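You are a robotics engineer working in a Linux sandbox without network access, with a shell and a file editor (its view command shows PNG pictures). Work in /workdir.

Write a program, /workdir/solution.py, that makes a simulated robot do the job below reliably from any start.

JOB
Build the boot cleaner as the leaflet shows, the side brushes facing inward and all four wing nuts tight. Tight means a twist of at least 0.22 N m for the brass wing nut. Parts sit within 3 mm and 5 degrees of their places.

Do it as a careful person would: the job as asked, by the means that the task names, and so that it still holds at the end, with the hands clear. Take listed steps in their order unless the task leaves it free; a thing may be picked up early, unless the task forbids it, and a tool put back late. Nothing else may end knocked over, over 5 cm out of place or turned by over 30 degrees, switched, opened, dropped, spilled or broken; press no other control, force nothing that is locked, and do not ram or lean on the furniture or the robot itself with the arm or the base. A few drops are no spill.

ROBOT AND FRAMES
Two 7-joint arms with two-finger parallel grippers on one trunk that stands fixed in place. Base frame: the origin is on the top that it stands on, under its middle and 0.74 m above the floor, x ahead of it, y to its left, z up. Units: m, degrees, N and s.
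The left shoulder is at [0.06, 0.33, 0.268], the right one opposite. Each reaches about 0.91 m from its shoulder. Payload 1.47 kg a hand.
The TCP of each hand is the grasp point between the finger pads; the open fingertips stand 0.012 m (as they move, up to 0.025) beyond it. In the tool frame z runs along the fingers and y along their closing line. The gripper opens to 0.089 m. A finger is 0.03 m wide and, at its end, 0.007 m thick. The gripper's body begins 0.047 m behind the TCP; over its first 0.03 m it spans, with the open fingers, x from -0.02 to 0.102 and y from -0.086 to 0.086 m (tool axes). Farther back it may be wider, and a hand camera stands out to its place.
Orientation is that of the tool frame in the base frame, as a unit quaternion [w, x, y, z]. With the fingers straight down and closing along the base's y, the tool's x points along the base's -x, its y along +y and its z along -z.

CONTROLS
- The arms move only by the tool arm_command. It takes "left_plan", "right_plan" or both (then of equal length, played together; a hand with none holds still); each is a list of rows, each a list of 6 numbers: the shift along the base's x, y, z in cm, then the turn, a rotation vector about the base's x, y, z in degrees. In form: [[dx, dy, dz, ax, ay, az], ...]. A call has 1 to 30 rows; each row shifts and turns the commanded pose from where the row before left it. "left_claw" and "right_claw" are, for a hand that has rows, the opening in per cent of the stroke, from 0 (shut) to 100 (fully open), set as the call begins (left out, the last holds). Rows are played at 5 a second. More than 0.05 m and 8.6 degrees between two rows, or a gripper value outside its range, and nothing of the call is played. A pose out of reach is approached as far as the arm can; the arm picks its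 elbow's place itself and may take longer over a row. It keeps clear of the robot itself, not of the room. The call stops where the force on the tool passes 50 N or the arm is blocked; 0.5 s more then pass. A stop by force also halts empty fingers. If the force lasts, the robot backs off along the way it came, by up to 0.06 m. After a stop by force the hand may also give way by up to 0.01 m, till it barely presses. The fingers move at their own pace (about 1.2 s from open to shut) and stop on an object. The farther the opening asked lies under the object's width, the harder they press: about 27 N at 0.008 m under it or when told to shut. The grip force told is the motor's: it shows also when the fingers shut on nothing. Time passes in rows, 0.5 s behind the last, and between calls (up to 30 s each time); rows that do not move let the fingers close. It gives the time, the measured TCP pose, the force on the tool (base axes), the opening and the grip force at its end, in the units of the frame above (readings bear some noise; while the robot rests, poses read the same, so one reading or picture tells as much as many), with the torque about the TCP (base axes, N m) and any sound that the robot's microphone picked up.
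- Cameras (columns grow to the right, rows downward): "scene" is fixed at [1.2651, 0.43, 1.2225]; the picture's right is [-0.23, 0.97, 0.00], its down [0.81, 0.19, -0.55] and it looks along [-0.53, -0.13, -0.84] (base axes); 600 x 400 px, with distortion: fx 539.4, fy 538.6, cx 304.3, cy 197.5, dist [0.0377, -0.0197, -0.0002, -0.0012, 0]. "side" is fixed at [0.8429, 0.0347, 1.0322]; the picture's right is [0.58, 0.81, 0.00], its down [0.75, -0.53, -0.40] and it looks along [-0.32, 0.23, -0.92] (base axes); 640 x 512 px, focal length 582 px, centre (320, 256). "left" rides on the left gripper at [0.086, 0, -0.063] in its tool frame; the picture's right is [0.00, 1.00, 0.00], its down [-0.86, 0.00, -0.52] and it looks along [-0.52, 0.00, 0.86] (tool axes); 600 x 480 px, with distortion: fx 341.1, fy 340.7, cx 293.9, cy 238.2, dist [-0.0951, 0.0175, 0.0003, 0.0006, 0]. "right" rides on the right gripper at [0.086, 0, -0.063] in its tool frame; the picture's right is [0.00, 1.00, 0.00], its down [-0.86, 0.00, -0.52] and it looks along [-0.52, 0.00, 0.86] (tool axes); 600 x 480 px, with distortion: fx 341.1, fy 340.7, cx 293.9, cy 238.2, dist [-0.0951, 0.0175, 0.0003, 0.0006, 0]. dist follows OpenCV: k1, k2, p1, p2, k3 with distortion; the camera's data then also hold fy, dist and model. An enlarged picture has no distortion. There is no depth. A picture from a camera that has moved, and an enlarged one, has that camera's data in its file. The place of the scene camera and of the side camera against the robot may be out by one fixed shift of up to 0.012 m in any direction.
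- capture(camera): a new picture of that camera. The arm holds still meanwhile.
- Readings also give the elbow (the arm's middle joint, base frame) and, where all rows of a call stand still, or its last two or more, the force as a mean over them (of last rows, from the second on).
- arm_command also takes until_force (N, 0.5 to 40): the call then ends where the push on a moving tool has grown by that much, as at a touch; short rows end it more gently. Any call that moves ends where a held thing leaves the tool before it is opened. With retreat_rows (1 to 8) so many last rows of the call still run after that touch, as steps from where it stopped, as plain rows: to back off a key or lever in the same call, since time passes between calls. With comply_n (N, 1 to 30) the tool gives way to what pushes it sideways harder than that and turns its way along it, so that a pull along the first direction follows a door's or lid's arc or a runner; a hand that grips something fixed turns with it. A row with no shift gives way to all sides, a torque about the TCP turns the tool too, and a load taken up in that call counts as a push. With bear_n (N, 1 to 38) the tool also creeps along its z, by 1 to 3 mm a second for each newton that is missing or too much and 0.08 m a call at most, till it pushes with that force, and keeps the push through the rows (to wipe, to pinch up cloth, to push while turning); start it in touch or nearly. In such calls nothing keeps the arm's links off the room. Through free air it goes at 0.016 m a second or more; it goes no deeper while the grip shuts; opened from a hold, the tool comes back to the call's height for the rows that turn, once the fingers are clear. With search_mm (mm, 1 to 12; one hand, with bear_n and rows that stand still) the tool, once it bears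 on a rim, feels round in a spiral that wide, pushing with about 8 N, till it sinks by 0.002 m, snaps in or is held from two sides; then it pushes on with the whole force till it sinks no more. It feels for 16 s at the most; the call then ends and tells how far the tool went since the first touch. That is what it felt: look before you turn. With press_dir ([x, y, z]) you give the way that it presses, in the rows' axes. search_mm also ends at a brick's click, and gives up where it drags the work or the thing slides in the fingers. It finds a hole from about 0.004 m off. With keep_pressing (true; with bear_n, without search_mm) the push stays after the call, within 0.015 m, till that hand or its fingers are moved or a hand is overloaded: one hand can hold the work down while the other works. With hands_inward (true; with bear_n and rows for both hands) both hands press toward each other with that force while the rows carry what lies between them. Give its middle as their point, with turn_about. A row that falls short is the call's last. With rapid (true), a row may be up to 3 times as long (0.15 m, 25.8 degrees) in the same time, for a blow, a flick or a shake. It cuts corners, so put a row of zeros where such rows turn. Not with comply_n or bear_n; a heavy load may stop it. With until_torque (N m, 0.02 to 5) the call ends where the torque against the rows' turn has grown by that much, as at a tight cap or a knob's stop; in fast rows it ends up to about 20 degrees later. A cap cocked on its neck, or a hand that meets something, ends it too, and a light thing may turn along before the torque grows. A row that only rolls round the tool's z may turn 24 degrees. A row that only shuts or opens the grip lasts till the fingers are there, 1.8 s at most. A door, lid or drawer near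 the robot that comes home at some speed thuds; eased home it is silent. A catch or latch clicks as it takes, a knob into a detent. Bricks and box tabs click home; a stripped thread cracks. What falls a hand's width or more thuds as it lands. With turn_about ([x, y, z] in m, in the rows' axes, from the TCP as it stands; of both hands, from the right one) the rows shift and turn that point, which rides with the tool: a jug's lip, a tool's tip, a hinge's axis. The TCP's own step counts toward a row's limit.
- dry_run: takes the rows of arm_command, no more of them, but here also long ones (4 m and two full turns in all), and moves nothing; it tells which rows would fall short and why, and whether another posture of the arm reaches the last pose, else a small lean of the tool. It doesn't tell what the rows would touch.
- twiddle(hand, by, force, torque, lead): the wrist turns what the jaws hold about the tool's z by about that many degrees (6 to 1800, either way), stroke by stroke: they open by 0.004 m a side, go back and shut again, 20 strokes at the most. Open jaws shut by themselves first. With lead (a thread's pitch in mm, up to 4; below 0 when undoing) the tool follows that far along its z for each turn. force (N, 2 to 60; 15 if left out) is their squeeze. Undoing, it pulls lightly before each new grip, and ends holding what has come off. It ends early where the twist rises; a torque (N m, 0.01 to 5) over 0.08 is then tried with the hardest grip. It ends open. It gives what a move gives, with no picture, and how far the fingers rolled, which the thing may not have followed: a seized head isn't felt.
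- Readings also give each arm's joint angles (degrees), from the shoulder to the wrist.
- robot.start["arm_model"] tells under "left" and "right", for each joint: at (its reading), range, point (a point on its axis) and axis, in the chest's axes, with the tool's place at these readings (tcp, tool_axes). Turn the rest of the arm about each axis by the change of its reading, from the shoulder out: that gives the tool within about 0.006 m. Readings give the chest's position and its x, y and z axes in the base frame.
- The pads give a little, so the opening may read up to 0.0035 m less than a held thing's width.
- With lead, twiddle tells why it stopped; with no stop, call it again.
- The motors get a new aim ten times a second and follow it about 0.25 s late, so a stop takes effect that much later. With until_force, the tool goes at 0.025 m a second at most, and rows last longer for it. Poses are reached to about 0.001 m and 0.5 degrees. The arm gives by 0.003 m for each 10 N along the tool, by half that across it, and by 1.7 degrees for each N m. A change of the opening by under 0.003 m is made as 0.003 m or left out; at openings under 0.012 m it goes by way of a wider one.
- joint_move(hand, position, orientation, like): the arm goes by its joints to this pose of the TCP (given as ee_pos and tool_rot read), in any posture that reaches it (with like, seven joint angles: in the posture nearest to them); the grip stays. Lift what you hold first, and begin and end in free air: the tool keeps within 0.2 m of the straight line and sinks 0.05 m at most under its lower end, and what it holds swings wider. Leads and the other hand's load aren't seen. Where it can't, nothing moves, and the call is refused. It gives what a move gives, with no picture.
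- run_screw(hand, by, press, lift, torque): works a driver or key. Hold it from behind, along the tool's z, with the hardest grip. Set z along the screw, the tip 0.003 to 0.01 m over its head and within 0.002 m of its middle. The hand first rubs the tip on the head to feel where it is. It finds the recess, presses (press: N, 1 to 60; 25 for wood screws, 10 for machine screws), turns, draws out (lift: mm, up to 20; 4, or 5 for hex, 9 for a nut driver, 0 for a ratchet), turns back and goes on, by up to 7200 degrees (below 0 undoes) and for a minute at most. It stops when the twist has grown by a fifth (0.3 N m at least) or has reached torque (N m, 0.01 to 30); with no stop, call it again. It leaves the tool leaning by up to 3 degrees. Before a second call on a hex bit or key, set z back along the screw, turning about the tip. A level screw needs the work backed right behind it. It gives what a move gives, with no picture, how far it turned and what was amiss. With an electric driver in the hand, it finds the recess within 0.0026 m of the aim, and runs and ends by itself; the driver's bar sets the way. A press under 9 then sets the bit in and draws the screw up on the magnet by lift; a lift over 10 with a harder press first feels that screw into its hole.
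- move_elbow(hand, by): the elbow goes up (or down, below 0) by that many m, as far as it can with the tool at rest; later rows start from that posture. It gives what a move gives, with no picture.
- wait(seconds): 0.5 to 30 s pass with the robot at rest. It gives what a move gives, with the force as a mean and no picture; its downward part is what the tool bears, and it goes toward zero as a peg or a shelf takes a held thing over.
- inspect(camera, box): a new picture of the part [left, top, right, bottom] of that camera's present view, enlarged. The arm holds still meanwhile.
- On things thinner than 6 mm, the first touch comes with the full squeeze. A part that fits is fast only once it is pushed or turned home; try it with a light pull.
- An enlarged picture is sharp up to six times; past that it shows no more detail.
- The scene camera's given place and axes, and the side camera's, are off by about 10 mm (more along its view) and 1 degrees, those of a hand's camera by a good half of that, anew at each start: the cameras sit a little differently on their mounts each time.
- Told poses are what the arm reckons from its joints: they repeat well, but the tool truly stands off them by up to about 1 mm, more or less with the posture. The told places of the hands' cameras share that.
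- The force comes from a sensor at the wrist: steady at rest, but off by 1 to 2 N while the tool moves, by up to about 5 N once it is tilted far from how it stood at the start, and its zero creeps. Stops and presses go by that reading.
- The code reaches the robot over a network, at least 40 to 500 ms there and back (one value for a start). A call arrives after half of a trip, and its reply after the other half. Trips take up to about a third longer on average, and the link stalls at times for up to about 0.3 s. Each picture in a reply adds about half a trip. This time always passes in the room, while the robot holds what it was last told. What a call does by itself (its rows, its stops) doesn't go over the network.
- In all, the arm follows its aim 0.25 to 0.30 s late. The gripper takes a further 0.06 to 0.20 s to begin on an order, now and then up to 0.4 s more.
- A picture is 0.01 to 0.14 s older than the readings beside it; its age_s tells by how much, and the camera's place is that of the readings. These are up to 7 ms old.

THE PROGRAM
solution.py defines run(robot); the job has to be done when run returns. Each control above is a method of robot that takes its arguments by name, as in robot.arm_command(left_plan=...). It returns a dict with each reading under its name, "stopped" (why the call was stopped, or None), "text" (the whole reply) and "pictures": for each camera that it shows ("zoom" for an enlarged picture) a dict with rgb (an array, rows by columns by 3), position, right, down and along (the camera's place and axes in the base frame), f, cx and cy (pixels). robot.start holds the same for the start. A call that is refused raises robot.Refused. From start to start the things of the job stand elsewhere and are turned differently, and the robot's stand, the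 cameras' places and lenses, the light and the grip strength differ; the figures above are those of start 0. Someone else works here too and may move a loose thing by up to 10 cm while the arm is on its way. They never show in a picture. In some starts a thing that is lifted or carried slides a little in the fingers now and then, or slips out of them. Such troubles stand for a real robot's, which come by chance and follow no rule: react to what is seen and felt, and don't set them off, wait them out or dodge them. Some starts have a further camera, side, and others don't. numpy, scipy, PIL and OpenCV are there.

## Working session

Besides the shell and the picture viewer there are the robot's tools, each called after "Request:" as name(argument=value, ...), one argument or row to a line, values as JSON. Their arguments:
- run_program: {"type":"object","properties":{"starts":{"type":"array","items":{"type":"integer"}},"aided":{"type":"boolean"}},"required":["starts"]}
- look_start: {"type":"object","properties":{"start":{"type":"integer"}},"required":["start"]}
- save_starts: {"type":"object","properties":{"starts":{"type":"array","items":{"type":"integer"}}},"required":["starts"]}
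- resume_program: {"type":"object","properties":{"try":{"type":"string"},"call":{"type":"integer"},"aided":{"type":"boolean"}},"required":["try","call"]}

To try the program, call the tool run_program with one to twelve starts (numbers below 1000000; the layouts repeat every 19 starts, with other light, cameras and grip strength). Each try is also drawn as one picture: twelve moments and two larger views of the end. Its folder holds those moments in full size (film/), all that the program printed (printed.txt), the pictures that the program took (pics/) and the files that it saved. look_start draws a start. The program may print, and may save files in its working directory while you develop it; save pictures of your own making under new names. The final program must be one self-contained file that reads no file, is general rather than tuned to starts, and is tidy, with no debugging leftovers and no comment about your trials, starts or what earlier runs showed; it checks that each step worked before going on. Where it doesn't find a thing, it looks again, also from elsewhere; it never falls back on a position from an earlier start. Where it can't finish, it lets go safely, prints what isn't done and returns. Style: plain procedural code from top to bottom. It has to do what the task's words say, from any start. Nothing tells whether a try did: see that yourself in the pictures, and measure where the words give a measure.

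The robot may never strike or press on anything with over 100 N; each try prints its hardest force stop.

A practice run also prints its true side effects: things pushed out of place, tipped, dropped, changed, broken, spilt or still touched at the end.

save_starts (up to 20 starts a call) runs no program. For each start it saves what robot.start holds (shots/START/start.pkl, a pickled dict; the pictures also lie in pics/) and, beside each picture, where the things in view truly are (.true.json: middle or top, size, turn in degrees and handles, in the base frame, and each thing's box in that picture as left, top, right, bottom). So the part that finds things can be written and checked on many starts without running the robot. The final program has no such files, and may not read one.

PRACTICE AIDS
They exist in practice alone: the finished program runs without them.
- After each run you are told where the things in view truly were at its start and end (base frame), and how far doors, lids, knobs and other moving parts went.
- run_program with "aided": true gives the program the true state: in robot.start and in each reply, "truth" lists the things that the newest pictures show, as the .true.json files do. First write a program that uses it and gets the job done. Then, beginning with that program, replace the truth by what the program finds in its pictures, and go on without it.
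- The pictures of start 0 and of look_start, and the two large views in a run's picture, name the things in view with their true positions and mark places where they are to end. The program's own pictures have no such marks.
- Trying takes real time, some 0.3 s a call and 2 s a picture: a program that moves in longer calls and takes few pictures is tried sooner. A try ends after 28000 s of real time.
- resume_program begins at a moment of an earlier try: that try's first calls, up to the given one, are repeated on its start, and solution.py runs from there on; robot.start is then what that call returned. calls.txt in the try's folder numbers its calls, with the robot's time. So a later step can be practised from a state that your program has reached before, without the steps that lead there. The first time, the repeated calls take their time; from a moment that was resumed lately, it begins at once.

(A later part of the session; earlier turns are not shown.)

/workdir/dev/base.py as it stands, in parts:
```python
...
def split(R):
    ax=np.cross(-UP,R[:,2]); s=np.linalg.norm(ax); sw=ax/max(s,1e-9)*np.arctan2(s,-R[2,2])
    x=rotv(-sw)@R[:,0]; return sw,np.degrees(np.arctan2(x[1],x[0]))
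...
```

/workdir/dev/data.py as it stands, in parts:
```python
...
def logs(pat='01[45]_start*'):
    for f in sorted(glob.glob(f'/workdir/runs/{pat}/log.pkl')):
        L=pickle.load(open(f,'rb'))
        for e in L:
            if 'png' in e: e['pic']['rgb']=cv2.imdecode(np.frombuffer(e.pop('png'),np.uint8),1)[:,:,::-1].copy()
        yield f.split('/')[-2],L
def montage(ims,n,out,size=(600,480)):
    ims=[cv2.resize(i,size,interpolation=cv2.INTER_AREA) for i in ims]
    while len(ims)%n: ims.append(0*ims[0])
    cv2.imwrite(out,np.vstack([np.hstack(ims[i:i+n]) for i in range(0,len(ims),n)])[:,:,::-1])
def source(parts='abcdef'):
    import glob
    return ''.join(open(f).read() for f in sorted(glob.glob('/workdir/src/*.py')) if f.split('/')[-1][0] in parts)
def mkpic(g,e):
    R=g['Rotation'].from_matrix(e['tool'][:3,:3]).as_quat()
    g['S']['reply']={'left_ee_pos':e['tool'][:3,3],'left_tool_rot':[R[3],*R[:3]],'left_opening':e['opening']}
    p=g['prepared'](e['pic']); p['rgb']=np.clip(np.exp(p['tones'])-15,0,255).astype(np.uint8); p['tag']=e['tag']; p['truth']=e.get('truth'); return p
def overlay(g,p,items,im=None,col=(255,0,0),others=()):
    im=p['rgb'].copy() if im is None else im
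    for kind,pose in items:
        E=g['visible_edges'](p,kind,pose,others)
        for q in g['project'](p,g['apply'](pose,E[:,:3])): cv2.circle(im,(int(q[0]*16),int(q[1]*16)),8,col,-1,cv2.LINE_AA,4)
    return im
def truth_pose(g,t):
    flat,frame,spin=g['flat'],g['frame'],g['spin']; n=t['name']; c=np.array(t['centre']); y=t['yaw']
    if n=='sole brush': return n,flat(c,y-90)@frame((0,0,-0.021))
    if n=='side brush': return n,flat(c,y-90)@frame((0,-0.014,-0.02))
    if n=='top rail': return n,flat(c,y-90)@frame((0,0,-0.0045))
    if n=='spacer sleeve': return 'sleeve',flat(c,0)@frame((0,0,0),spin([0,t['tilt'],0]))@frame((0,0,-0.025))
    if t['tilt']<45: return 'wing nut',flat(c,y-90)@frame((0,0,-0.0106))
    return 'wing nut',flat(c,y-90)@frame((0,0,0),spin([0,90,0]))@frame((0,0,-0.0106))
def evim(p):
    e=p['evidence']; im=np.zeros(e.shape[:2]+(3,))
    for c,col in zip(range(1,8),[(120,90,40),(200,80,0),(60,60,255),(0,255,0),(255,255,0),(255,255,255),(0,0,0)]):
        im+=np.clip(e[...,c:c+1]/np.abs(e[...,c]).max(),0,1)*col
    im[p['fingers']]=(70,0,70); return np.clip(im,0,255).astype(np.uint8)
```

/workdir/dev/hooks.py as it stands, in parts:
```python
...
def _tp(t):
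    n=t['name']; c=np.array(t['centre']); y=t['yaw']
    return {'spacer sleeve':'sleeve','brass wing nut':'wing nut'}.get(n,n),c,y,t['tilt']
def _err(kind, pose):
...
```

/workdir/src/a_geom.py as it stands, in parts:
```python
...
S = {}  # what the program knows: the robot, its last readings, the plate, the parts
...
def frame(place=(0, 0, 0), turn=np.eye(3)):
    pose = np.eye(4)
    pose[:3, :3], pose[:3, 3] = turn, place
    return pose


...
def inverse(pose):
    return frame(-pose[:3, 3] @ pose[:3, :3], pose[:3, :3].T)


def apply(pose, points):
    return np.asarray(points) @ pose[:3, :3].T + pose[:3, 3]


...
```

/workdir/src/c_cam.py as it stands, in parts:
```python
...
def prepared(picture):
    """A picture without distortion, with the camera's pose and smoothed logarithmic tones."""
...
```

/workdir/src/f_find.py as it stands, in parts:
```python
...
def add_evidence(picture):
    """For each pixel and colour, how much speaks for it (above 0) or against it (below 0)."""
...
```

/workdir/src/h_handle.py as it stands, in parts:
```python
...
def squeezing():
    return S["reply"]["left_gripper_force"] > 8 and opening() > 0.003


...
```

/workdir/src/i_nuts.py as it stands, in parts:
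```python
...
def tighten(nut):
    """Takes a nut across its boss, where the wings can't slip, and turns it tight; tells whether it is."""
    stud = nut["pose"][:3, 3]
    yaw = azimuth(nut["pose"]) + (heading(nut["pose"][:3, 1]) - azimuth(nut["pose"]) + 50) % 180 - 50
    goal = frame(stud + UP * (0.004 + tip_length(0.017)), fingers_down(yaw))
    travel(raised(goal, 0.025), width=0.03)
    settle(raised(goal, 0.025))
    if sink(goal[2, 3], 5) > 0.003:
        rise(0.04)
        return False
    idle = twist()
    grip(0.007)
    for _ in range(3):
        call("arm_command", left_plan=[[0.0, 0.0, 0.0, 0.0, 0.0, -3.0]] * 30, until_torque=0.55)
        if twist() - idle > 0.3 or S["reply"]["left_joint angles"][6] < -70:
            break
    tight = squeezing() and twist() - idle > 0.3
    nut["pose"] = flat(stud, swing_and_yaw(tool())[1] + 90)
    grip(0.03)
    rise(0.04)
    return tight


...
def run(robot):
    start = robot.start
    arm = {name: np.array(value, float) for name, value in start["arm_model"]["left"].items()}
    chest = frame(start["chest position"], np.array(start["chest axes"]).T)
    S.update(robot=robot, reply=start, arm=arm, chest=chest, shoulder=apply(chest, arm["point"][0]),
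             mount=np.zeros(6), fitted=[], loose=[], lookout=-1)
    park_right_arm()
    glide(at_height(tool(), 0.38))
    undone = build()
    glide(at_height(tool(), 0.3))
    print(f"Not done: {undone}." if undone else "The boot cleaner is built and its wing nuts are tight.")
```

```bash
cd /workdir; grep -v stroke runs/016_start0/dev.txt | cut -c1-190 | head -230
```

```text
[21 27] calibrate True [-1.3 -1.7 10.3  0.2  0.4  0.2] so[188.  17.] so[282.  19.] sl[264. -85.] si[338.  16.] to[395.  18.] wi[  97. -192.] wi[ 181. -165.] so[-256.   16.] so[-191.   17.] s
[27 38] located sole brush [190.   15.4  10.8] err [ 2.  -0.3 -2.2] yaw 0.1 lean 0/0 clar [0.52, 0.66]
[33 47] pick sole brush [187.8  16.8  -8. ] -> tilt 0 yaw -62 w 30.0 proper True at [ 0.3 -0.  29. ] F 22.5
[34 47] still_held True [ 0.3 -0.  29. ] err [ 1.5 -1.2 -1.8] yaw 0.1 lean 0/0 o 0.03
[39 54] still_held True [ 0.3 -0.  29. ] err [ 1.5 -0.9 -2.1] yaw -0.2 lean 0/0 o 0.03
[40 56]     touch ['sink', 'offer', 'fit'] [-25.2   0.1  26.8] F [0.6, -0.3, 0.3] M 0.02
[41 57] sink left 0.8 at [-25.1   0.   26.8]
[42 58] sink left 0.8 at [-25.   -0.2  26.8]
[42 58] offer (-25, 0, 0, 90) drop 0
[47 63] seated True sole brush err [ 1.4 -0.8  0. ] yaw -0.2 lean 0/0
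[54 69] located sole brush [-189.8   14.9   12.3] err [ 1.1 -0.5 -0.7] yaw -0.2 lean 0/0 clar [0.62, 0.71]
[60 77] pick sole brush [-189.8   15.    -8.7] -> tilt 0 yaw -22 w 30.0 proper True at [ 0.2 -0.  29.4] F 22.5
[61 77] still_held True [ 0.2 -0.  29.4] err [ 0.8 -0.9 -1.1] yaw 0.1 lean 0/0 o 0.03
[66 85] still_held True [ 0.2 -0.  29.4] err [ 0.8 -1.1 -0.7] yaw 0.1 lean 0/0 o 0.03
[69 88]     touch ['sink', 'offer', 'fit'] [24.8  0.7 28.6] F [0.3, 0.2, 1.6] M 0.02
[70 89] sink left 1.2 at [25.1  0.5 28.5]
[71 90] sink left 1.2 at [25.1  0.4 28.5]
[71 90] offer (25, 0, 0, 90) drop 1
[76 96] seated True sole brush err [ 0.9 -0.6  0. ] yaw -0.2 lean 0/0
[84 104] located sole brush [-252.    14.8   11.2] err [ 1.  -0.4 -1.7] yaw -0.2 lean 0/0 clar [0.75, 0.71]
[91 114] pick sole brush [-252.    14.8   -9.8] -> tilt 0 yaw -9 w 30.0 proper True at [-15.4   0.   30.1] F 26.6
[92 114] still_held True [-15.4   0.   30.1] err [ 0.3 -0.7 -1.9] yaw 0.1 lean 0/0 o 0.03
[97 121] still_held True [-15.4   0.   30.1] err [ 1.2 -1.2 -1.2] yaw 0.1 lean 0/0 o 0.03
[98 123]     touch ['sink', 'offer', 'fit'] [-74.7 -15.9  28.4] F [-0.5, 0.0, 0.5] M -0.03
[99 125]     touch ['sink', 'offer', 'fit'] [-74.7 -16.   28.4] F [-0.2, 0.0, 0.5] M -0.01
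[99 125] sink left 1.2 at [-74.7 -16.   28.4]
[100 126] sink left 1.2 at [-74.7 -16.1  28.4]
[100 126] offer (-75, 0, 0, 90) drop 0
[105 131] seated True sole brush err [-0.  -0.1  0. ] yaw -0.2 lean 0/0
[111 138] located sole brush [252.   15.5  10.9] err [ 1.9 -0.5 -2.1] yaw 0.1 lean 1/0 clar [0.45, 0.6]
[117 148] pick sole brush [281.7  19.    7. ] -> tilt 0 yaw -65 w 30.0 proper True at [ 1.1 -0.  29.9] F 21.6
[118 148] still_held True [ 1.1 -0.  29.9] err [ 1.7 -1.5 -2. ] yaw 0.2 lean 1/0 o 0.03
[123 156] still_held True [ 1.1 -0.  29.9] err [ 1.7 -1.  -1.5] yaw -0.2 lean 0/1 o 0.03
[125 158] sink left 0.6 at [74.8  1.  27.9]
[126 159] sink left 0.4 at [75.   1.  27.7]
[126 159] offer (75, 0, 0, 90) drop 0
[131 164] seated True sole brush err [ 1.3 -1.3  0. ] yaw -0.2 lean 0/0
[135 168] pick sleeve [ -35.9 -138.6   -8. ] -> None F 0.0
[141 176] located sleeve [  72.2 -126.6   18.2] err [ 1.6 -1.1  1.3] yaw 2.2 lean 0/0 clar [0.83, 0.87]
[147 188] pick sleeve [  72.2 -126.5   -8. ] -> tilt 0 yaw 2 w 21.9 proper True at [ 0.1 -0.1 36.3] F 26.5
[148 188] still_held True [ 0.1 -0.1 36.3] err [ 1.1 -1.3  0.5] yaw 2.2 lean 0/0 o 0.0219
[154 196] still_held True [ 0.1 -0.1 36.3] err [ 0.6 -0.7  1.1] yaw 2.7 lean 0/1 o 0.0219
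[155 201]     touch ['sink', 'offer', 'fit'] [-117.8  -50.2   65.1] F [-0.9, 0.5, 0.8] M 0.01
[156 202]     touch ['sink', 'offer', 'fit'] [-117.7  -50.6   65.1] F [0.7, -0.4, 0.3] M 0.01
[156 202] sink left 12.9 at [-117.7  -50.6   65.1]
[157 203]     touch ['sink', 'offer', 'fit'] [-117.6  -50.9   64.9] F [-0.1, -0.1, 0.9] M -0.02
[157 203] sink left 12.7 at [-117.6  -50.9   64.9]
[157 203] offer (-118, -50, 0, 0) drop 19
[163 209] seated True sleeve err [ 0.7 -0.9  0. ] yaw 57.8 lean 0/0
[169 218] located sleeve [264.3 -85.   18.3] err [ 1.4 -0.1  1.3] yaw 54.0 lean 0/0 clar [0.79, 0.89]
[175 230] pick sleeve [264.1 -84.6  -8. ] -> tilt 0 yaw 2 w 21.6 proper True at [ 0.1  0.1 35.6] F 21.4
[176 230] still_held True [-2.2  0.1 38.4] err [-1.5 -1.4 -0.6] yaw 54.0 lean 2/0 o 0.0216
[181 238] still_held True [-2.2  0.1 38.4] err [-2.1 -0.  -1.4] yaw 53.9 lean 0/2 o 0.0216
[185 242]     touch ['sink', 'offer', 'fit'] [-115.9   47.7  146.8] F [0.7, -0.3, -0.6] M 0.0
[186 243]     touch ['sink', 'offer', 'fit'] [-115.4   47.3  145.5] F [0.5, -0.3, -0.9] M 0.0
[187 244]     touch ['sink', 'offer', 'fit'] [-115.4   47.4  145. ] F [0.9, -0.1, -0.4] M 0.0
[187 244] sink left 93.0 at [-115.4   47.4  145. ]
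[188 246]     touch ['sink', 'offer', 'fit'] [-116.1   48.3  136.1] F [0.2, -0.3, 0.1] M 0.01
[189 247]     touch ['sink', 'offer', 'fit'] [-116.    48.2  135.7] F [0.5, -0.3, -0.5] M 0.01
[189 247] sink left 83.7 at [-116.    48.2  135.7]
[189 247] offer (-118, 50, 0, 0) drop 17
[194 251] seated True sleeve err [1.2 0.  0. ] yaw -78.2 lean 0/0
[202 262] located sleeve [-267.3 -138.3   17.5] err [ 1.1 -0.7  0.6] yaw -87.7 lean 0/0 clar [0.8, 0.9]
[209 275] pick sleeve [-267.  -138.6   -8. ] -> tilt 0 yaw -4 w 21.6 proper True at [ 0.1  0.1 37. ] F 26.1
[210 275] still_held True [ 0.1  0.1 37. ] err [ 0.4 -0.8  1.2] yaw -87.7 lean 0/0 o 0.0216
[215 283] still_held True [ 0.1  0.1 37. ] err [ 0.9 -1.   0.7] yaw -88.3 lean 0/0 o 0.0216
[217 289]     touch ['sink', 'offer', 'fit'] [117.6 -49.3  65.1] F [0.7, -0.3, 0.0] M 0.01
[218 290]     touch ['sink', 'offer', 'fit'] [117.7 -49.3  65.1] F [0.5, -0.4, -0.1] M 0.0
[218 290] sink left 12.9 at [117.7 -49.3  65.1]
[219 291]     touch ['sink', 'offer', 'fit'] [118.3 -49.8  65.4] F [0.4, -0.2, -0.4] M 0.0
[219 291] sink left 13.2 at [118.3 -49.8  65.4]
[219 291] offer (118, -50, 0, 0) drop 18
[224 296] seated True sleeve err [ 2.1 -1.4  0. ] yaw 59.8 lean 0/0
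[230 303] located sleeve [ -35.9 -139.1   18.4] err [ 0.8 -1.1  1.5] yaw 62.0 lean 0/0 clar [0.82, 0.85]
[236 314] pick sleeve [ -36.3 -138.7   -8. ] -> tilt 0 yaw -2 w 21.6 proper True at [ 0.1  0.1 36.6] F 26.7
[237 314] still_held True [ 0.1  0.1 36.6] err [ 1.  -1.6  2. ] yaw 62.0 lean 0/0 o 0.0216
[242 321] still_held True [ 0.1  0.1 36.6] err [ 2.  -0.8  1.4] yaw 62.4 lean 0/1 o 0.0216
[246 329]     touch ['sink', 'offer', 'fit'] [117.7  50.2  65.2] F [1.0, -0.1, 0.1] M 0.0
[247 330]     touch ['sink', 'offer', 'fit'] [117.7  50.2  65.2] F [1.0, 0.0, 0.3] M 0.01
[247 330] sink left 12.9 at [117.7  50.2  65.2]
[248 331]     touch ['sink', 'offer', 'fit'] [117.6  50.3  65.2] F [1.1, 0.0, 0.2] M 0.02
[248 331] sink left 12.9 at [117.6  50.3  65.2]
[248 331] offer (118, 50, 0, 0) drop 19
[253 336] seated True sleeve err [ 2.6 -1.5  0. ] yaw 72.8 lean 0/0
[259 343] located side brush [323.9  15.5  13.6] err [ 1.9 -0.7  1.6] yaw -0.2 lean 0/0 clar [0.52, 0.55]
[265 352] pick side brush [338.1  16.4  -8. ] -> tilt 0 yaw -68 w 52.1 proper True at [ -0.2 -14.   31.2] F 23.6
[266 352] still_held True [ -0.2 -14.   31.2] err [ 0.9 -1.6  1.3] yaw -0.0 lean 1/0 o 0.0521
[271 363] still_held True [ -0.2 -14.   31.2] err [ 0.6 -0.6  1.3] yaw -0.5 lean 0/1 o 0.0521
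[272 365]     touch ['sink', 'offer', 'fit'] [-104.4    0.6  128.5] F [1.1, -0.2, -1.5] M 0.0
[273 366]     touch ['sink', 'offer', 'fit'] [-104.3    0.5  127.4] F [0.8, 0.1, -1.4] M 0.0
[274 367]     touch ['sink', 'offer', 'fit'] [-104.     0.3  126.6] F [0.8, -0.3, -1.5] M 0.0
[274 367] sink left 48.4 at [-104.     0.3  126.6]
[275 368]     touch ['sink', 'offer', 'fit'] [-103.8    0.3  126.1] F [1.0, -0.2, -1.5] M 0.0
[275 368] sink left 47.9 at [-103.8    0.3  126.1]
[275 368] offer (-118, 0, 50, -90) drop 0
[280 372] seated True side brush err [ 2.4 -0.5  0. ] yaw -0.2 lean 0/0
[286 381] located side brush [-323.8   13.7   13.9] err [ 1.9 -0.8  1.9] yaw 0.0 lean 0/0 clar [0.76, 0.61]
[292 390] pick side brush [-337.7   13.6   -6.2] -> tilt 15 yaw 6 w 52.1 proper True at [ 4.7 14.  33.1] F 22.5
[293 390] still_held True [ 4.7 14.  33.1] err [ 0.7 -1.6  1.8] yaw 0.0 lean 0/0 o 0.0521
[299 402] still_held True [ 4.7 14.  33.1] err [ 0.7 -0.6  2.2] yaw -0.5 lean 0/0 o 0.0521
[301 405]     touch ['sink', 'offer', 'fit'] [104.5   4.4 145.5] F [1.2, 0.3, -2.0] M -0.03
[302 408]     touch ['sink', 'offer', 'fit'] [104.4   4.5  85.2] F [1.0, 0.0, -0.7] M -0.04
[303 409]     touch ['sink', 'offer', 'fit'] [104.4   4.6  85.1] F [1.1, 0.0, -0.7] M -0.03
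[303 409] sink left 4.9 at [104.4   4.6  85.1]
[304 410]     touch ['sink', 'offer', 'fit'] [104.5   4.6  85.1] F [0.7, -0.2, -0.2] M -0.02
[304 410] sink left 4.9 at [104.5   4.6  85.1]
[304 410] offer (118, 0, 50, 90) drop 0
[310 415] seated True side brush err [ 0.9 -0.9  0. ] yaw -0.2 lean 0/0
[317 425] located top rail [392.   15.8   1.3] err [ 2.  -0.6 -2.7] yaw 0.1 lean 0/0 clar [0.9, 0.44]
[323 433] pick top rail [393.9  17.3  -8. ] -> tilt 15 yaw -70 w 24.0 proper True at [-1.6  0.  29.4] F 23.0
[324 433] still_held True [-1.6  0.  29.4] err [ 2.  -0.5 -2.4] yaw 0.4 lean 0/0 o 0.024
[330 443] still_held True [-1.6  0.  29.4] err [ 1.3 -0.8 -3.1] yaw -0.3 lean 0/0 o 0.024
[333 447]     touch ['sink', 'offer', 'fit'] [-117.4    6.1  121.3] F [1.1, 0.0, -1.5] M -0.02
[334 448] sink left 1.2 at [-117.5    5.7  117. ]
[335 448] sink left 1.2 at [-117.4    5.7  117. ]
[335 448] offer (-118, 0, 90, 90) drop 0
[340 453] seated True top rail err [ 1.5 -0.4 -0.5] yaw -0.2 lean 0/0
[348 462] located top rail [-392.1   14.6    1.5] err [ 0.9 -0.3 -2.5] yaw -0.1 lean 0/0 clar [0.93, 0.57]
[355 471] pick top rail [-392.1   14.5   -3. ] -> tilt 0 yaw 21 w 24.0 proper True at [ 0.3 -0.  25.4] F 26.5
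[356 471] still_held True [ 3.3 -0.1 43. ] err [  1.7  -1.7 -19.4] yaw 0.1 lean 16/0 o 0.024
[362 481] still_held True [ 3.3 -0.1 43. ] err [ -2.2   2.2 -18.8] yaw 0.1 lean 0/16 o 0.024
[366 486]     touch ['sink', 'offer', 'fit'] [118.6  -6.3 138.2] F [0.8, 1.9, -3.2] M 0.08
[367 487]     touch ['sink', 'offer', 'fit'] [118.4  -6.6 138.6] F [-1.5, 1.5, 0.8] M 0.0
[367 487] sink left 9.3 at [118.4  -6.6 138.6]
[368 488] sink left 1.0 at [118.5  -6.  130.3]
[368 488] offer (118, 0, 90, 90) drop 0
[374 493] seated False top rail err [ 0.8 -1.  -0.5] yaw -1.2 lean 0/0
[382 504] located wing nut [  38.4 -186.2    1.4] err [ 1.7 -2.2  1.4] yaw -0.9 lean 90/90 clar [0.85, 0.79]
[390 515] pick wing nut [  37.4 -196.9    0.3] -> tilt 0 yaw 125 w 40.5 proper True at [-17.7   0.   15.6] F 22.0
[391 515] still_held True [-17.7   0.   15.6] err [ 0.8 -2.4  1.4] yaw -1.2 lean 90/90 o 0.0405
[395 527]     touch ['sink', 'put_down', 'fit'] [205.6 -89.6  17.9] F [0.8, 0.5, -1.3] M -0.18
[396 528]     touch ['sink', 'put_down', 'fit'] [205.5 -89.5  17.9] F [0.6, 0.6, -1.3] M -0.18
[396 528] sink left 4.5 at [205.5 -89.5  17.9]
[398 532] put_down wing nut [205.6 -89.3  68.2] tilt 68
[406 542] located wing nut [201.3 -97.1   3.2] err [ 1.4 -1.1  0.2] yaw 0.7 lean 1/0 clar [0.64, 0.51]
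[413 552] pick wing nut [199.5 -99.8  -8. ] -> tilt 0 yaw -79 w 40.0 proper True at [ 0.4  0.  32.9] F 22.0
[414 552] still_held True [-9.5 -0.1 42.5] err [-2.1  7.2 -8.7] yaw 0.7 lean 1/0 o 0.04
[418 563] sink left -1.2 at [ 208.2 -104.2   29.5]
[420 566] put_down wing nut [ 208.4 -104.2   80.5] tilt 1
[429 575] located wing nut [ 208.7 -104.8    3.6] err [ 2.  -1.4  0.6] yaw 0.1 lean 2/0 clar [0.55, 0.59]
[436 585] pick wing nut [200.6 -99.8  -8. ] -> tilt 0 yaw 7 w 40.0 proper True at [ 0.6 -0.  33.2] F 26.9
[437 585] still_held True [ 0.6 -0.  33.2] err [ 1.7 -1.   0.5] yaw -0.1 lean 1/0 o 0.04
[442 592] still_held True [ 0.6 -0.  33.2] err [ 0.8 -0.5  1.3] yaw -0.3 lean 1/0 o 0.04
[446 597]     touch ['sink', 'offer', 'fit'] [-118.4  -50.5  143.5] F [1.0, -0.1, -0.1] M 0.0
[447 598]     touch ['sink', 'offer', 'fit'] [-118.4  -50.5  143.4] F [0.5, 0.1, 0.0] M -0.01
[447 598] sink left 14.2 at [-118.4  -50.5  143.4]
[447 598] offer (-118, -50, 99, 0) drop 0
[472 690] run_down True z 1.3 M -0.11
[477 694] seated False wing nut err [ 1.7 -0.9  0.7] yaw -16.2 lean 0/0
[483 702] located wing nut [ 106.3 -187.2    0.6] err [ 0.6 -2.   0.6] yaw 0.2 lean 92/90 clar [0.72, 0.82]
[488 709]     STOP stopped in row 1 (left hand): the force on the tool passed its limit at 50 N (the readings are from after the  ['grip', 'pick'] [ 111.7 -183.3   17.2] F [1.0, -0.8, -0.1] 
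[489 711] pick wing nut [  97.8 -192.     0.3] -> tilt 0 yaw 69 w 40.0 proper True at [-17.1   0.   16.2] F 26.4
[490 711] still_held True [-17.1   0.   16.2] err [ 1.  -1.2 -0.1] yaw -2.9 lean 92/90 o 0.04
[496 724]     touch ['sink', 'put_down', 'fit'] [ 190.2 -110.    16.8] F [0.5, 1.0, 2.0] M 0.12
[497 725]     touch ['sink', 'put_down', 'fit'] [ 190.1 -110.    16.8] F [0.5, 0.7, 2.4] M 0.13
[497 725] sink left 4.1 at [ 190.1 -110.    16.8]
[499 728] put_down wing nut [ 190.3 -109.6   66.6] tilt 70
[507 739] located wing nut [ 196.3 -105.8    3.3] err [ 1.  -1.8  0.3] yaw -0.4 lean 3/0 clar [0.65, 0.75]
[514 750] pick wing nut [ 199.6 -100.5   -8. ] -> tilt 0 yaw 84 w 40.0 proper True at [-1.2  0.  32.6] F 26.4
[515 750] still_held True [-1.2  0.  32.6] err [ 1.4 -1.3  1.9] yaw -0.4 lean 3/0 o 0.04
[520 758] still_held True [-1.2  0.  32.6] err [ 0.4 -0.9  0.5] yaw -0.8 lean 2/0 o 0.04
[524 763]     touch ['sink', 'offer', 'fit'] [-117.7   51.2  139.7] F [0.7, -0.2, 0.4] M -0.01
[525 764]     touch ['sink', 'offer', 'fit'] [-117.6   51.1  139.7] F [0.7, -0.3, 0.4] M -0.02
[525 764] sink left 11.1 at [-117.6   51.1  139.7]
[525 764] offer (-118, 50, 99, 0) drop 0
[550 855] run_down True z -0.4 M -0.17
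[555 860] seated False wing nut err [ 1.2 -1.   0.7] yaw -33.2 lean 0/0
[561 868] located wing nut [ 175.9 -174.    -0. ] err [ 1.5 -1.6  0. ] yaw 0.1 lean 90/90 clar [0.85, -0.11]
[561 868] pick wing nut [ 181.5 -165.6    0.3] -> None F 0.1
[571 883] located wing nut [-160.8 -188.7    1.5] err [ 1.2 -2.4  1.5] yaw -1.1 lean 91/90 clar [0.85, 0.82]
[579 900] pick wing nut [-161.3 -199.     0.3] -> tilt 0 yaw -24 w 40.5 proper True at [18.5 -0.  15.4] F 25.8
[580 900] still_held True [ 7.1 -0.  27.4] err [ -6.1   6.8 -11.7] yaw -1.1 lean 97/90 o 0.0405
[585 912] sink left 0.6 at [-166.  -136.7   25. ]
[587 916] put_down wing nut [-166.2 -136.1   74.6] tilt 8
[596 928] located wing nut [-158.4 -140.5   -0.3] err [ 1.9 -0.5  0.8] yaw -1.2 lean 96/123 clar [0.75, 0.65]
[604 939] pick wing nut [-166.3 -131.9    0.5] -> tilt 15 yaw 17 w 40.0 proper True at [-15.6  -0.   24.3] F 26.4
[605 939] still_held True [-15.6  -0.   24.3] err [ 1.9 -0.8 -0.2] yaw -1.0 lean 96/123 o 0.04
[610 949]     touch ['sink', 'put_down', 'fit'] [-175.4 -135.6   22.1] F [2.2, 1.1, -0.3] M 0.01
[611 950]     touch ['sink', 'put_down', 'fit'] [-175.5 -135.8   21.7] F [1.7, 1.6, -0.1] M -0.08
[611 950] sink left 4.6 at [-175.5 -135.8   21.7]
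[613 953] put_down wing nut [-176.1 -135.7   71.5] tilt 59
[622 964] located wing nut [-147.6 -143.6    0.9] err [ 1.8 -1.1  1.9] yaw 0.4 lean 101/123 clar [0.75, 0.68]
[629 976] pick wing nut [-159.3 -140.1   -8. ] -> tilt 15 yaw 51 w 40.0 proper True at [-15.3   0.   21.9] F 26.8
[630 976] still_held True [-15.3   0.   21.9] err [ 1.  -0.2  1.9] yaw 0.3 lean 101/123 o 0.04
[634 984]     touch ['sink', 'put_down', 'fit'] [-176.7 -139.3   19.9] F [2.1, 1.5, 0.5] M 0.02
[635 985]     touch ['sink', 'put_down', 'fit'] [-176.5 -139.3   19.5] F [2.2, 1.2, 0.4] M 0.07
[635 985] sink left 5.1 at [-176.5 -139.3   19.5]
[637 989] put_down wing nut [-177.3 -139.2   69.8] tilt 64
[645 1000] located wing nut [ 175.4 -173.9   -0.4] err [ 1.2 -1.9 -0.4] yaw 1.5 lean 90/90 clar [0.84, -0.11]
[645 1000] pick wing nut [ 180.4 -167.6   -8. ] -> None F 0.0
[652 1009] located wing nut [ 175.6 -174.1   -1.2] err [ 1.4 -1.8 -1.1] yaw 0.8 lean 90/90 clar [0.83, -0.1]
[652 1009] pick wing nut [ 180.  -167.7   -8. ] -> None F 0.1
[659 1019] located wing nut [ 175.5 -174.1   -1. ] err [ 1.3 -1.9 -1. ] yaw 0.9 lean 90/90 clar [0.86, -0.1]
[659 1019] pick wing nut [ 179.8 -168.    -8. ] -> None F 0.0
[666 1028] located wing nut [ 175.6 -174.2   -0.4] err [ 1.5 -1.9 -0.4] yaw 0.9 lean 91/90 clar [0.85, -0.08]
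[666 1028] pick wing nut [ 179.8 -168.3   -8. ] -> None F 0.1
[673 1038] located wing nut [ 175.7 -174.1   -1.2] err [ 1.5 -1.7 -1.1] yaw 1.0 lean 90/90 clar [0.84, -0.09]
[673 1038] pick wing nut [ 180.  -167.7   -8. ] -> None F 0.1
[680 1047] located wing nut [ 175.6 -173.8   -1. ] err [ 1.2 -1.6 -0.9] yaw 1.0 lean 91/90 clar [0.85, -0.09]
[680 1047] pick wing nut [ 179.4 -167.8   -8. ] -> None F 0.1
[687 1056] located wing nut [ 175.6 -173.7    0. ] err [ 1.1 -1.6  0.1] yaw 1.2 lean 90/90 clar [0.84, -0.11]
[687 1056] pick wing nut [ 179.8 -167.1   -8. ] -> None F 0.1
[694 1066] located wing nut [ 175.6 -174.    -1.1] err [ 1.4 -1.8 -1.1] yaw 0.8 lean 90/90 clar [0.84, -0.09]
[694 1066] pick wing nut [ 180.3 -167.2   -8. ] -> None F 0.0
[701 1076] located wing nut [ 175.8 -173.8   -0.8] err [ 1.3 -1.5 -0.8] yaw 1.2 lean 91/90 clar [0.85, -0.09]
[701 1076] pick wing nut [ 179.8 -167.9   -8. ] -> None F 0.0
[708 1085] located wing nut [ 175.7 -174.1   -0.8] err [ 1.5 -1.8 -0.8] yaw 0.9 lean 90/90 clar [0.83, -0.09]
[708 1085] pick wing nut [ 179.6 -167.6   -8. ] -> None F 0.2
[715 1094] located wing nut [ 175.7 -174.    -0.6] err [ 1.4 -1.7 -0.6] yaw 0.8 lean 90/90 clar [0.84, -0.07]
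[715 1094] pick wing nut [ 179.4 -168.2   -8. ] -> None F 0.0
[722 1103] located wing nut [ 175.8 -174.1   -0.6] err [ 1.6 -1.7 -0.6] yaw 0.7 lean 91/90 clar [0.83, -0.08]
[722 1103] pick wing nut [ 179.8 -167.3   -8. ] -> None F 0.1
[729 1113] located wing nut [ 175.5 -174.1   -0.6] err [ 1.4 -1.9 -0.6] yaw 1.3 lean 90/90 clar [0.85, -0.09]
[729 1113] pick wing nut [ 179.7 -167.9   -8. ] -> None F 0.1
[736 1123] located wing nut [ 175.5 -174.    -0.5] err [ 1.3 -1.9 -0.4] yaw 0.3 lean 89/90 clar [0.84, -0.09]
[736 1123] pick wing nut [ 179.8 -167.7   -8. ] -> None F 0.1
[743 1132] located wing nut [ 175.6 -174.1    0.1] err [ 1.4 -1.8  0.1] yaw 0.9 lean 90/90 clar [0.84, -0.11]
[743 1132] pick wing nut [ 180.1 -167.9   -8. ] -> None F 0.0
[750 1142] located wing nut [ 175.8 -174.1   -0.8] err [ 1.5 -1.7 -0.8] yaw 1.4 lean 90/90 clar [0.83, -0.09]
[750 1142] pick wing nut [ 179.7 -167.3   -8. ] -> None F 0.1
[757 1151] located wing nut [ 175.5 -174.1   -0.4] err [ 1.4 -1.9 -0.4] yaw 0.7 lean 90/90 clar [0.84, -0.1]
[757 1151] pick wing nut [ 180.3 -167.3   -8. ] -> None F 0.1
[764 1161] located wing nut [ 175.7 -174.2   -0.4] err [ 1.6 -1.9 -0.3] yaw 0.8 lean 90/90 clar [0.83, -0.09]
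[764 1161] pick wing nut [ 179.9 -167.5   -8. ] -> None F 0.1
[771 1170] located wing nut [ 175.6 -174.2   -0.4] err [ 1.5 -1.9 -0.4] yaw 1.1 lean 90/90 clar [0.83, -0.08]
[771 1170] pick wing nut [ 179.8 -167.7   -8. ] -> None F 0.0
[778 1180] located wing nut [ 175.5 -173.6   -1. ] err [ 1.  -1.5 -0.9] yaw 0.8 lean 91/90 clar [0.85, -0.1]
[778 1180] pick wing nut [ 179.9 -167.3   -8. ] -> None F 0.1
[785 1189] located wing nut [ 175.7 -174.1   -0.8] err [ 1.6 -1.7 -0.8] yaw 0.6 lean 91/90 clar [0.83, -0.1]
[785 1189] pick wing nut [ 179.5 -168.    -8. ] -> None F 0.0
```

View /workdir/runs/016_start0/film.png

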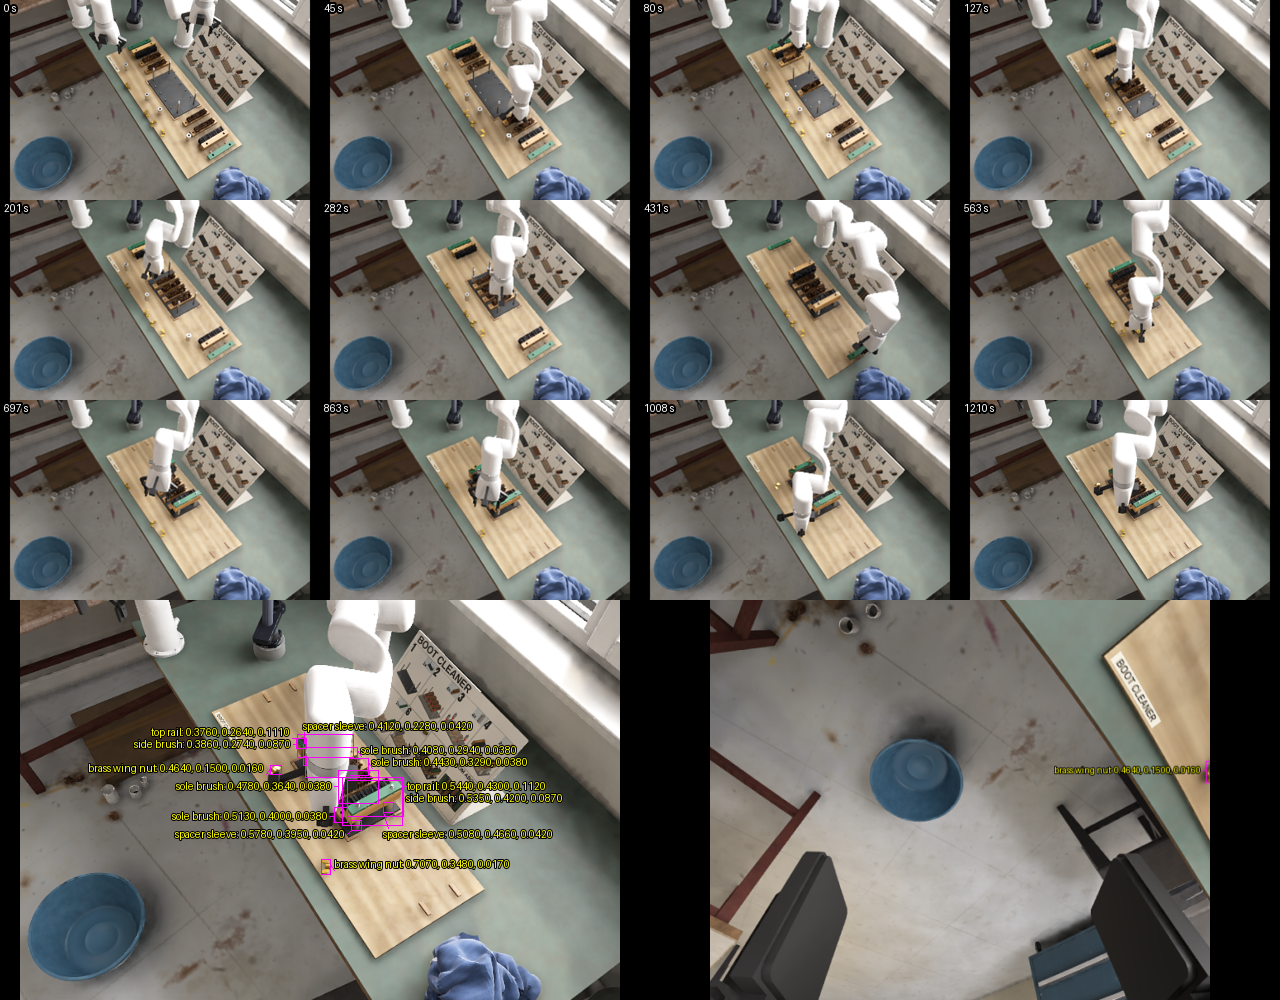

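```bash
cd /workdir && cat > dev/rl.py <<'E'
"""loader for hook logs"""
import pickle,glob,json,cv2,numpy as np,sys,time
from data import source,montage,overlay,evim
exec(source('abcdefghi')); g=globals(); np.set_printoptions(precision=1,suppress=True,linewidth=200)
_st=pickle.load(open('/workdir/shots/0/start.pkl','rb'))
S.update(arm={k:np.array(v,float) for k,v in _st['arm_model']['left'].items()},chest=frame(_st['chest position'],np.array(_st['chest axes']).T),shoulder=np.array([.06,.33,.268]))
def entries(pat):
    for f in sorted(glob.glob(f'/workdir/runs/{pat}/log.pkl')):
        L=pickle.load(open(f,'rb')); d=f[:-8]
        for i,e in enumerate(L): e['dir']=d; e['run']=d.split('/')[-1]; e['prev']=L[i-1]; e['last']=L[-1]; e['all']=L; yield e
def load(e,ev=True):
    b=f"{e['dir']}/pics/{e['n']+1:03d}_{e['cam']}"; p=json.load(open(b+'.json')); p['rgb']=cv2.imread(b+'.png')[:,:,::-1].copy()
    S.update({k:v for k,v in e['S'].items()})
    if S.get('wood') is None: S.update({k:e['last']['S'][k] for k in('mount','wood','plate')})
    R=Rotation.from_matrix(e['tool'][:3,:3]).as_quat()
    S['reply']={'left_ee_pos':e['tool'][:3,3],'left_tool_rot':[R[3],*R[:3]],'left_opening':e['opening'],'left_gripper_force':25,'left_joint angles':e['q']}
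    q=prepared(p); q['rgb']=np.clip(np.exp(q['tones'])-15,0,255).astype(np.uint8); q['e']=e
    return add_evidence(q) if ev else q
def get(run,n): return [e for e in entries(run) if e['n']==n][0]
def label(im,t): im=np.ascontiguousarray(im); cv2.putText(im,t,(4,16),0,.55,(255,0,0),2); return im
def truths(e,kind): return [t for t in e['truth'] if {'spacer sleeve':'sleeve','brass wing nut':'wing nut'}.get(t['name'],t['name'])==kind]
def uv(p): return apply(inverse(S['plate']),p)*1e3
E
cat > tmp/v1.py <<'E'
import sys; sys.path.insert(0,'/workdir/dev')
from rl import *
ims=[]
for n in (34,176,181,266,356,362,414,442,580,561):
    e=get('016_start0',n); p=load(e); h=e['held']
    im=overlay(g,p,[(h['kind'],e['tool']@h['pose'])]) if h else p['rgb']
    ims+=[label(im,str(n)),evim(p)]
montage(ims,4,'tmp/a.png',(480,384))
E
OMP_NUM_THREADS=1 python tmp/v1.py
```

```text
Traceback (most recent call last):
  File "/workdir/tmp/v1.py", line 5, in <module>
    e=get('016_start0',n); p=load(e); h=e['held']
                             ~~~~^^^
  File "/workdir/dev/rl.py", line 12, in load
    b=f"{e['dir']}/pics/{e['n']+1:03d}_{e['cam']}"; p=json.load(open(b+'.json')); p['rgb']=cv2.imread(b+'.png')[:,:,::-1].copy()
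                                                                ~~~~^^^^^^^^^^^
FileNotFoundError: [Errno 2] No such file or directory: '/workdir/runs/016_start0/pics/035_left.json'
```

View /workdir/tmp/a.png

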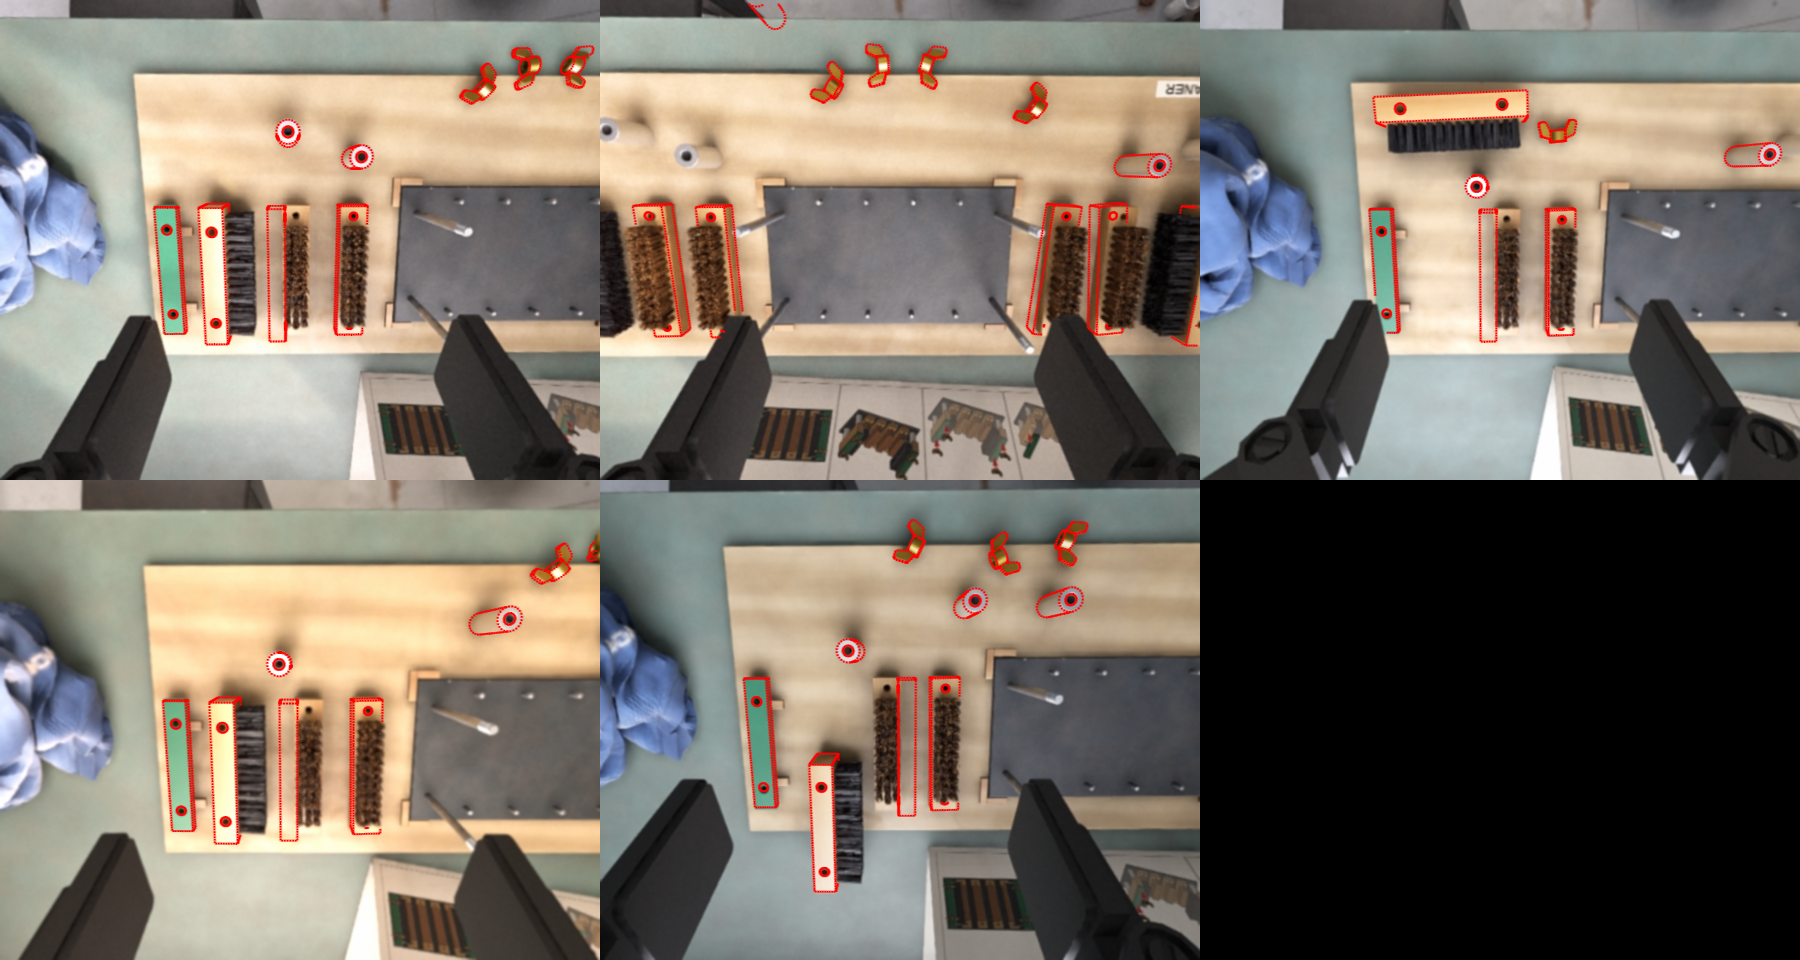

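```bash
cd /workdir && ls runs/016_start0/pics | head -24 | tr '\n' ' '; ls runs/016_start0/pics | wc -l; grep -c capture runs/016_start0/calls.txt; head -12 runs/016_start0/calls.txt; ls runs/016_start0/pics | tail -4; grep capture runs/016_start0/calls.txt | tail -2
```

```text
000_left.json 000_left.png 000_right.json 000_right.png 000_scene.json 000_scene.png 000_side.json 000_side.png 003_scene.json 003_scene.png 006_left.json 006_left.png 010_left.json 010_left.png 014_left.json 014_left.png 016_left.json 016_left.png 019_left.json 019_left.png 021_left.json 021_left.png 025_left.json 025_left.png 298
145
1 3.0 s arm_command
2 3.9 s arm_command
3 4.0 s capture
4 6.8 s arm_command
5 7.8 s move_elbow
6 7.9 s capture
7 10.3 s arm_command
8 11.3 s move_elbow
9 11.4 s capture
10 14.3 s arm_command
11 15.3 s move_elbow
12 15.5 s capture
858_left.json
858_left.png
861_left.json
861_left.png
796 1203.6 s capture
799 1207.9 s capture
```

```bash
cd /workdir && python - <<'E'
p='dev/rl.py'; s=open(p).read()
s=s.replace("d=f[:-8]\n","d=f[:-8]; names=sorted((x[:-4] for x in glob.glob(d+'/pics/*.png') if not x.split('/')[-1].startswith('000')),key=lambda x:int(x.split('/')[-1].split('_')[0]))\n")
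s=s.replace("e['dir']=d;","e['dir']=d; e['file']=names[i];")
s=s.replace("""b=f"{e['dir']}/pics/{e['n']+1:03d}_{e['cam']}";""","b=e['file'];")
open(p,'w').write(s)
E
OMP_NUM_THREADS=1 python tmp/v1.py
```

```text
(no output)
```

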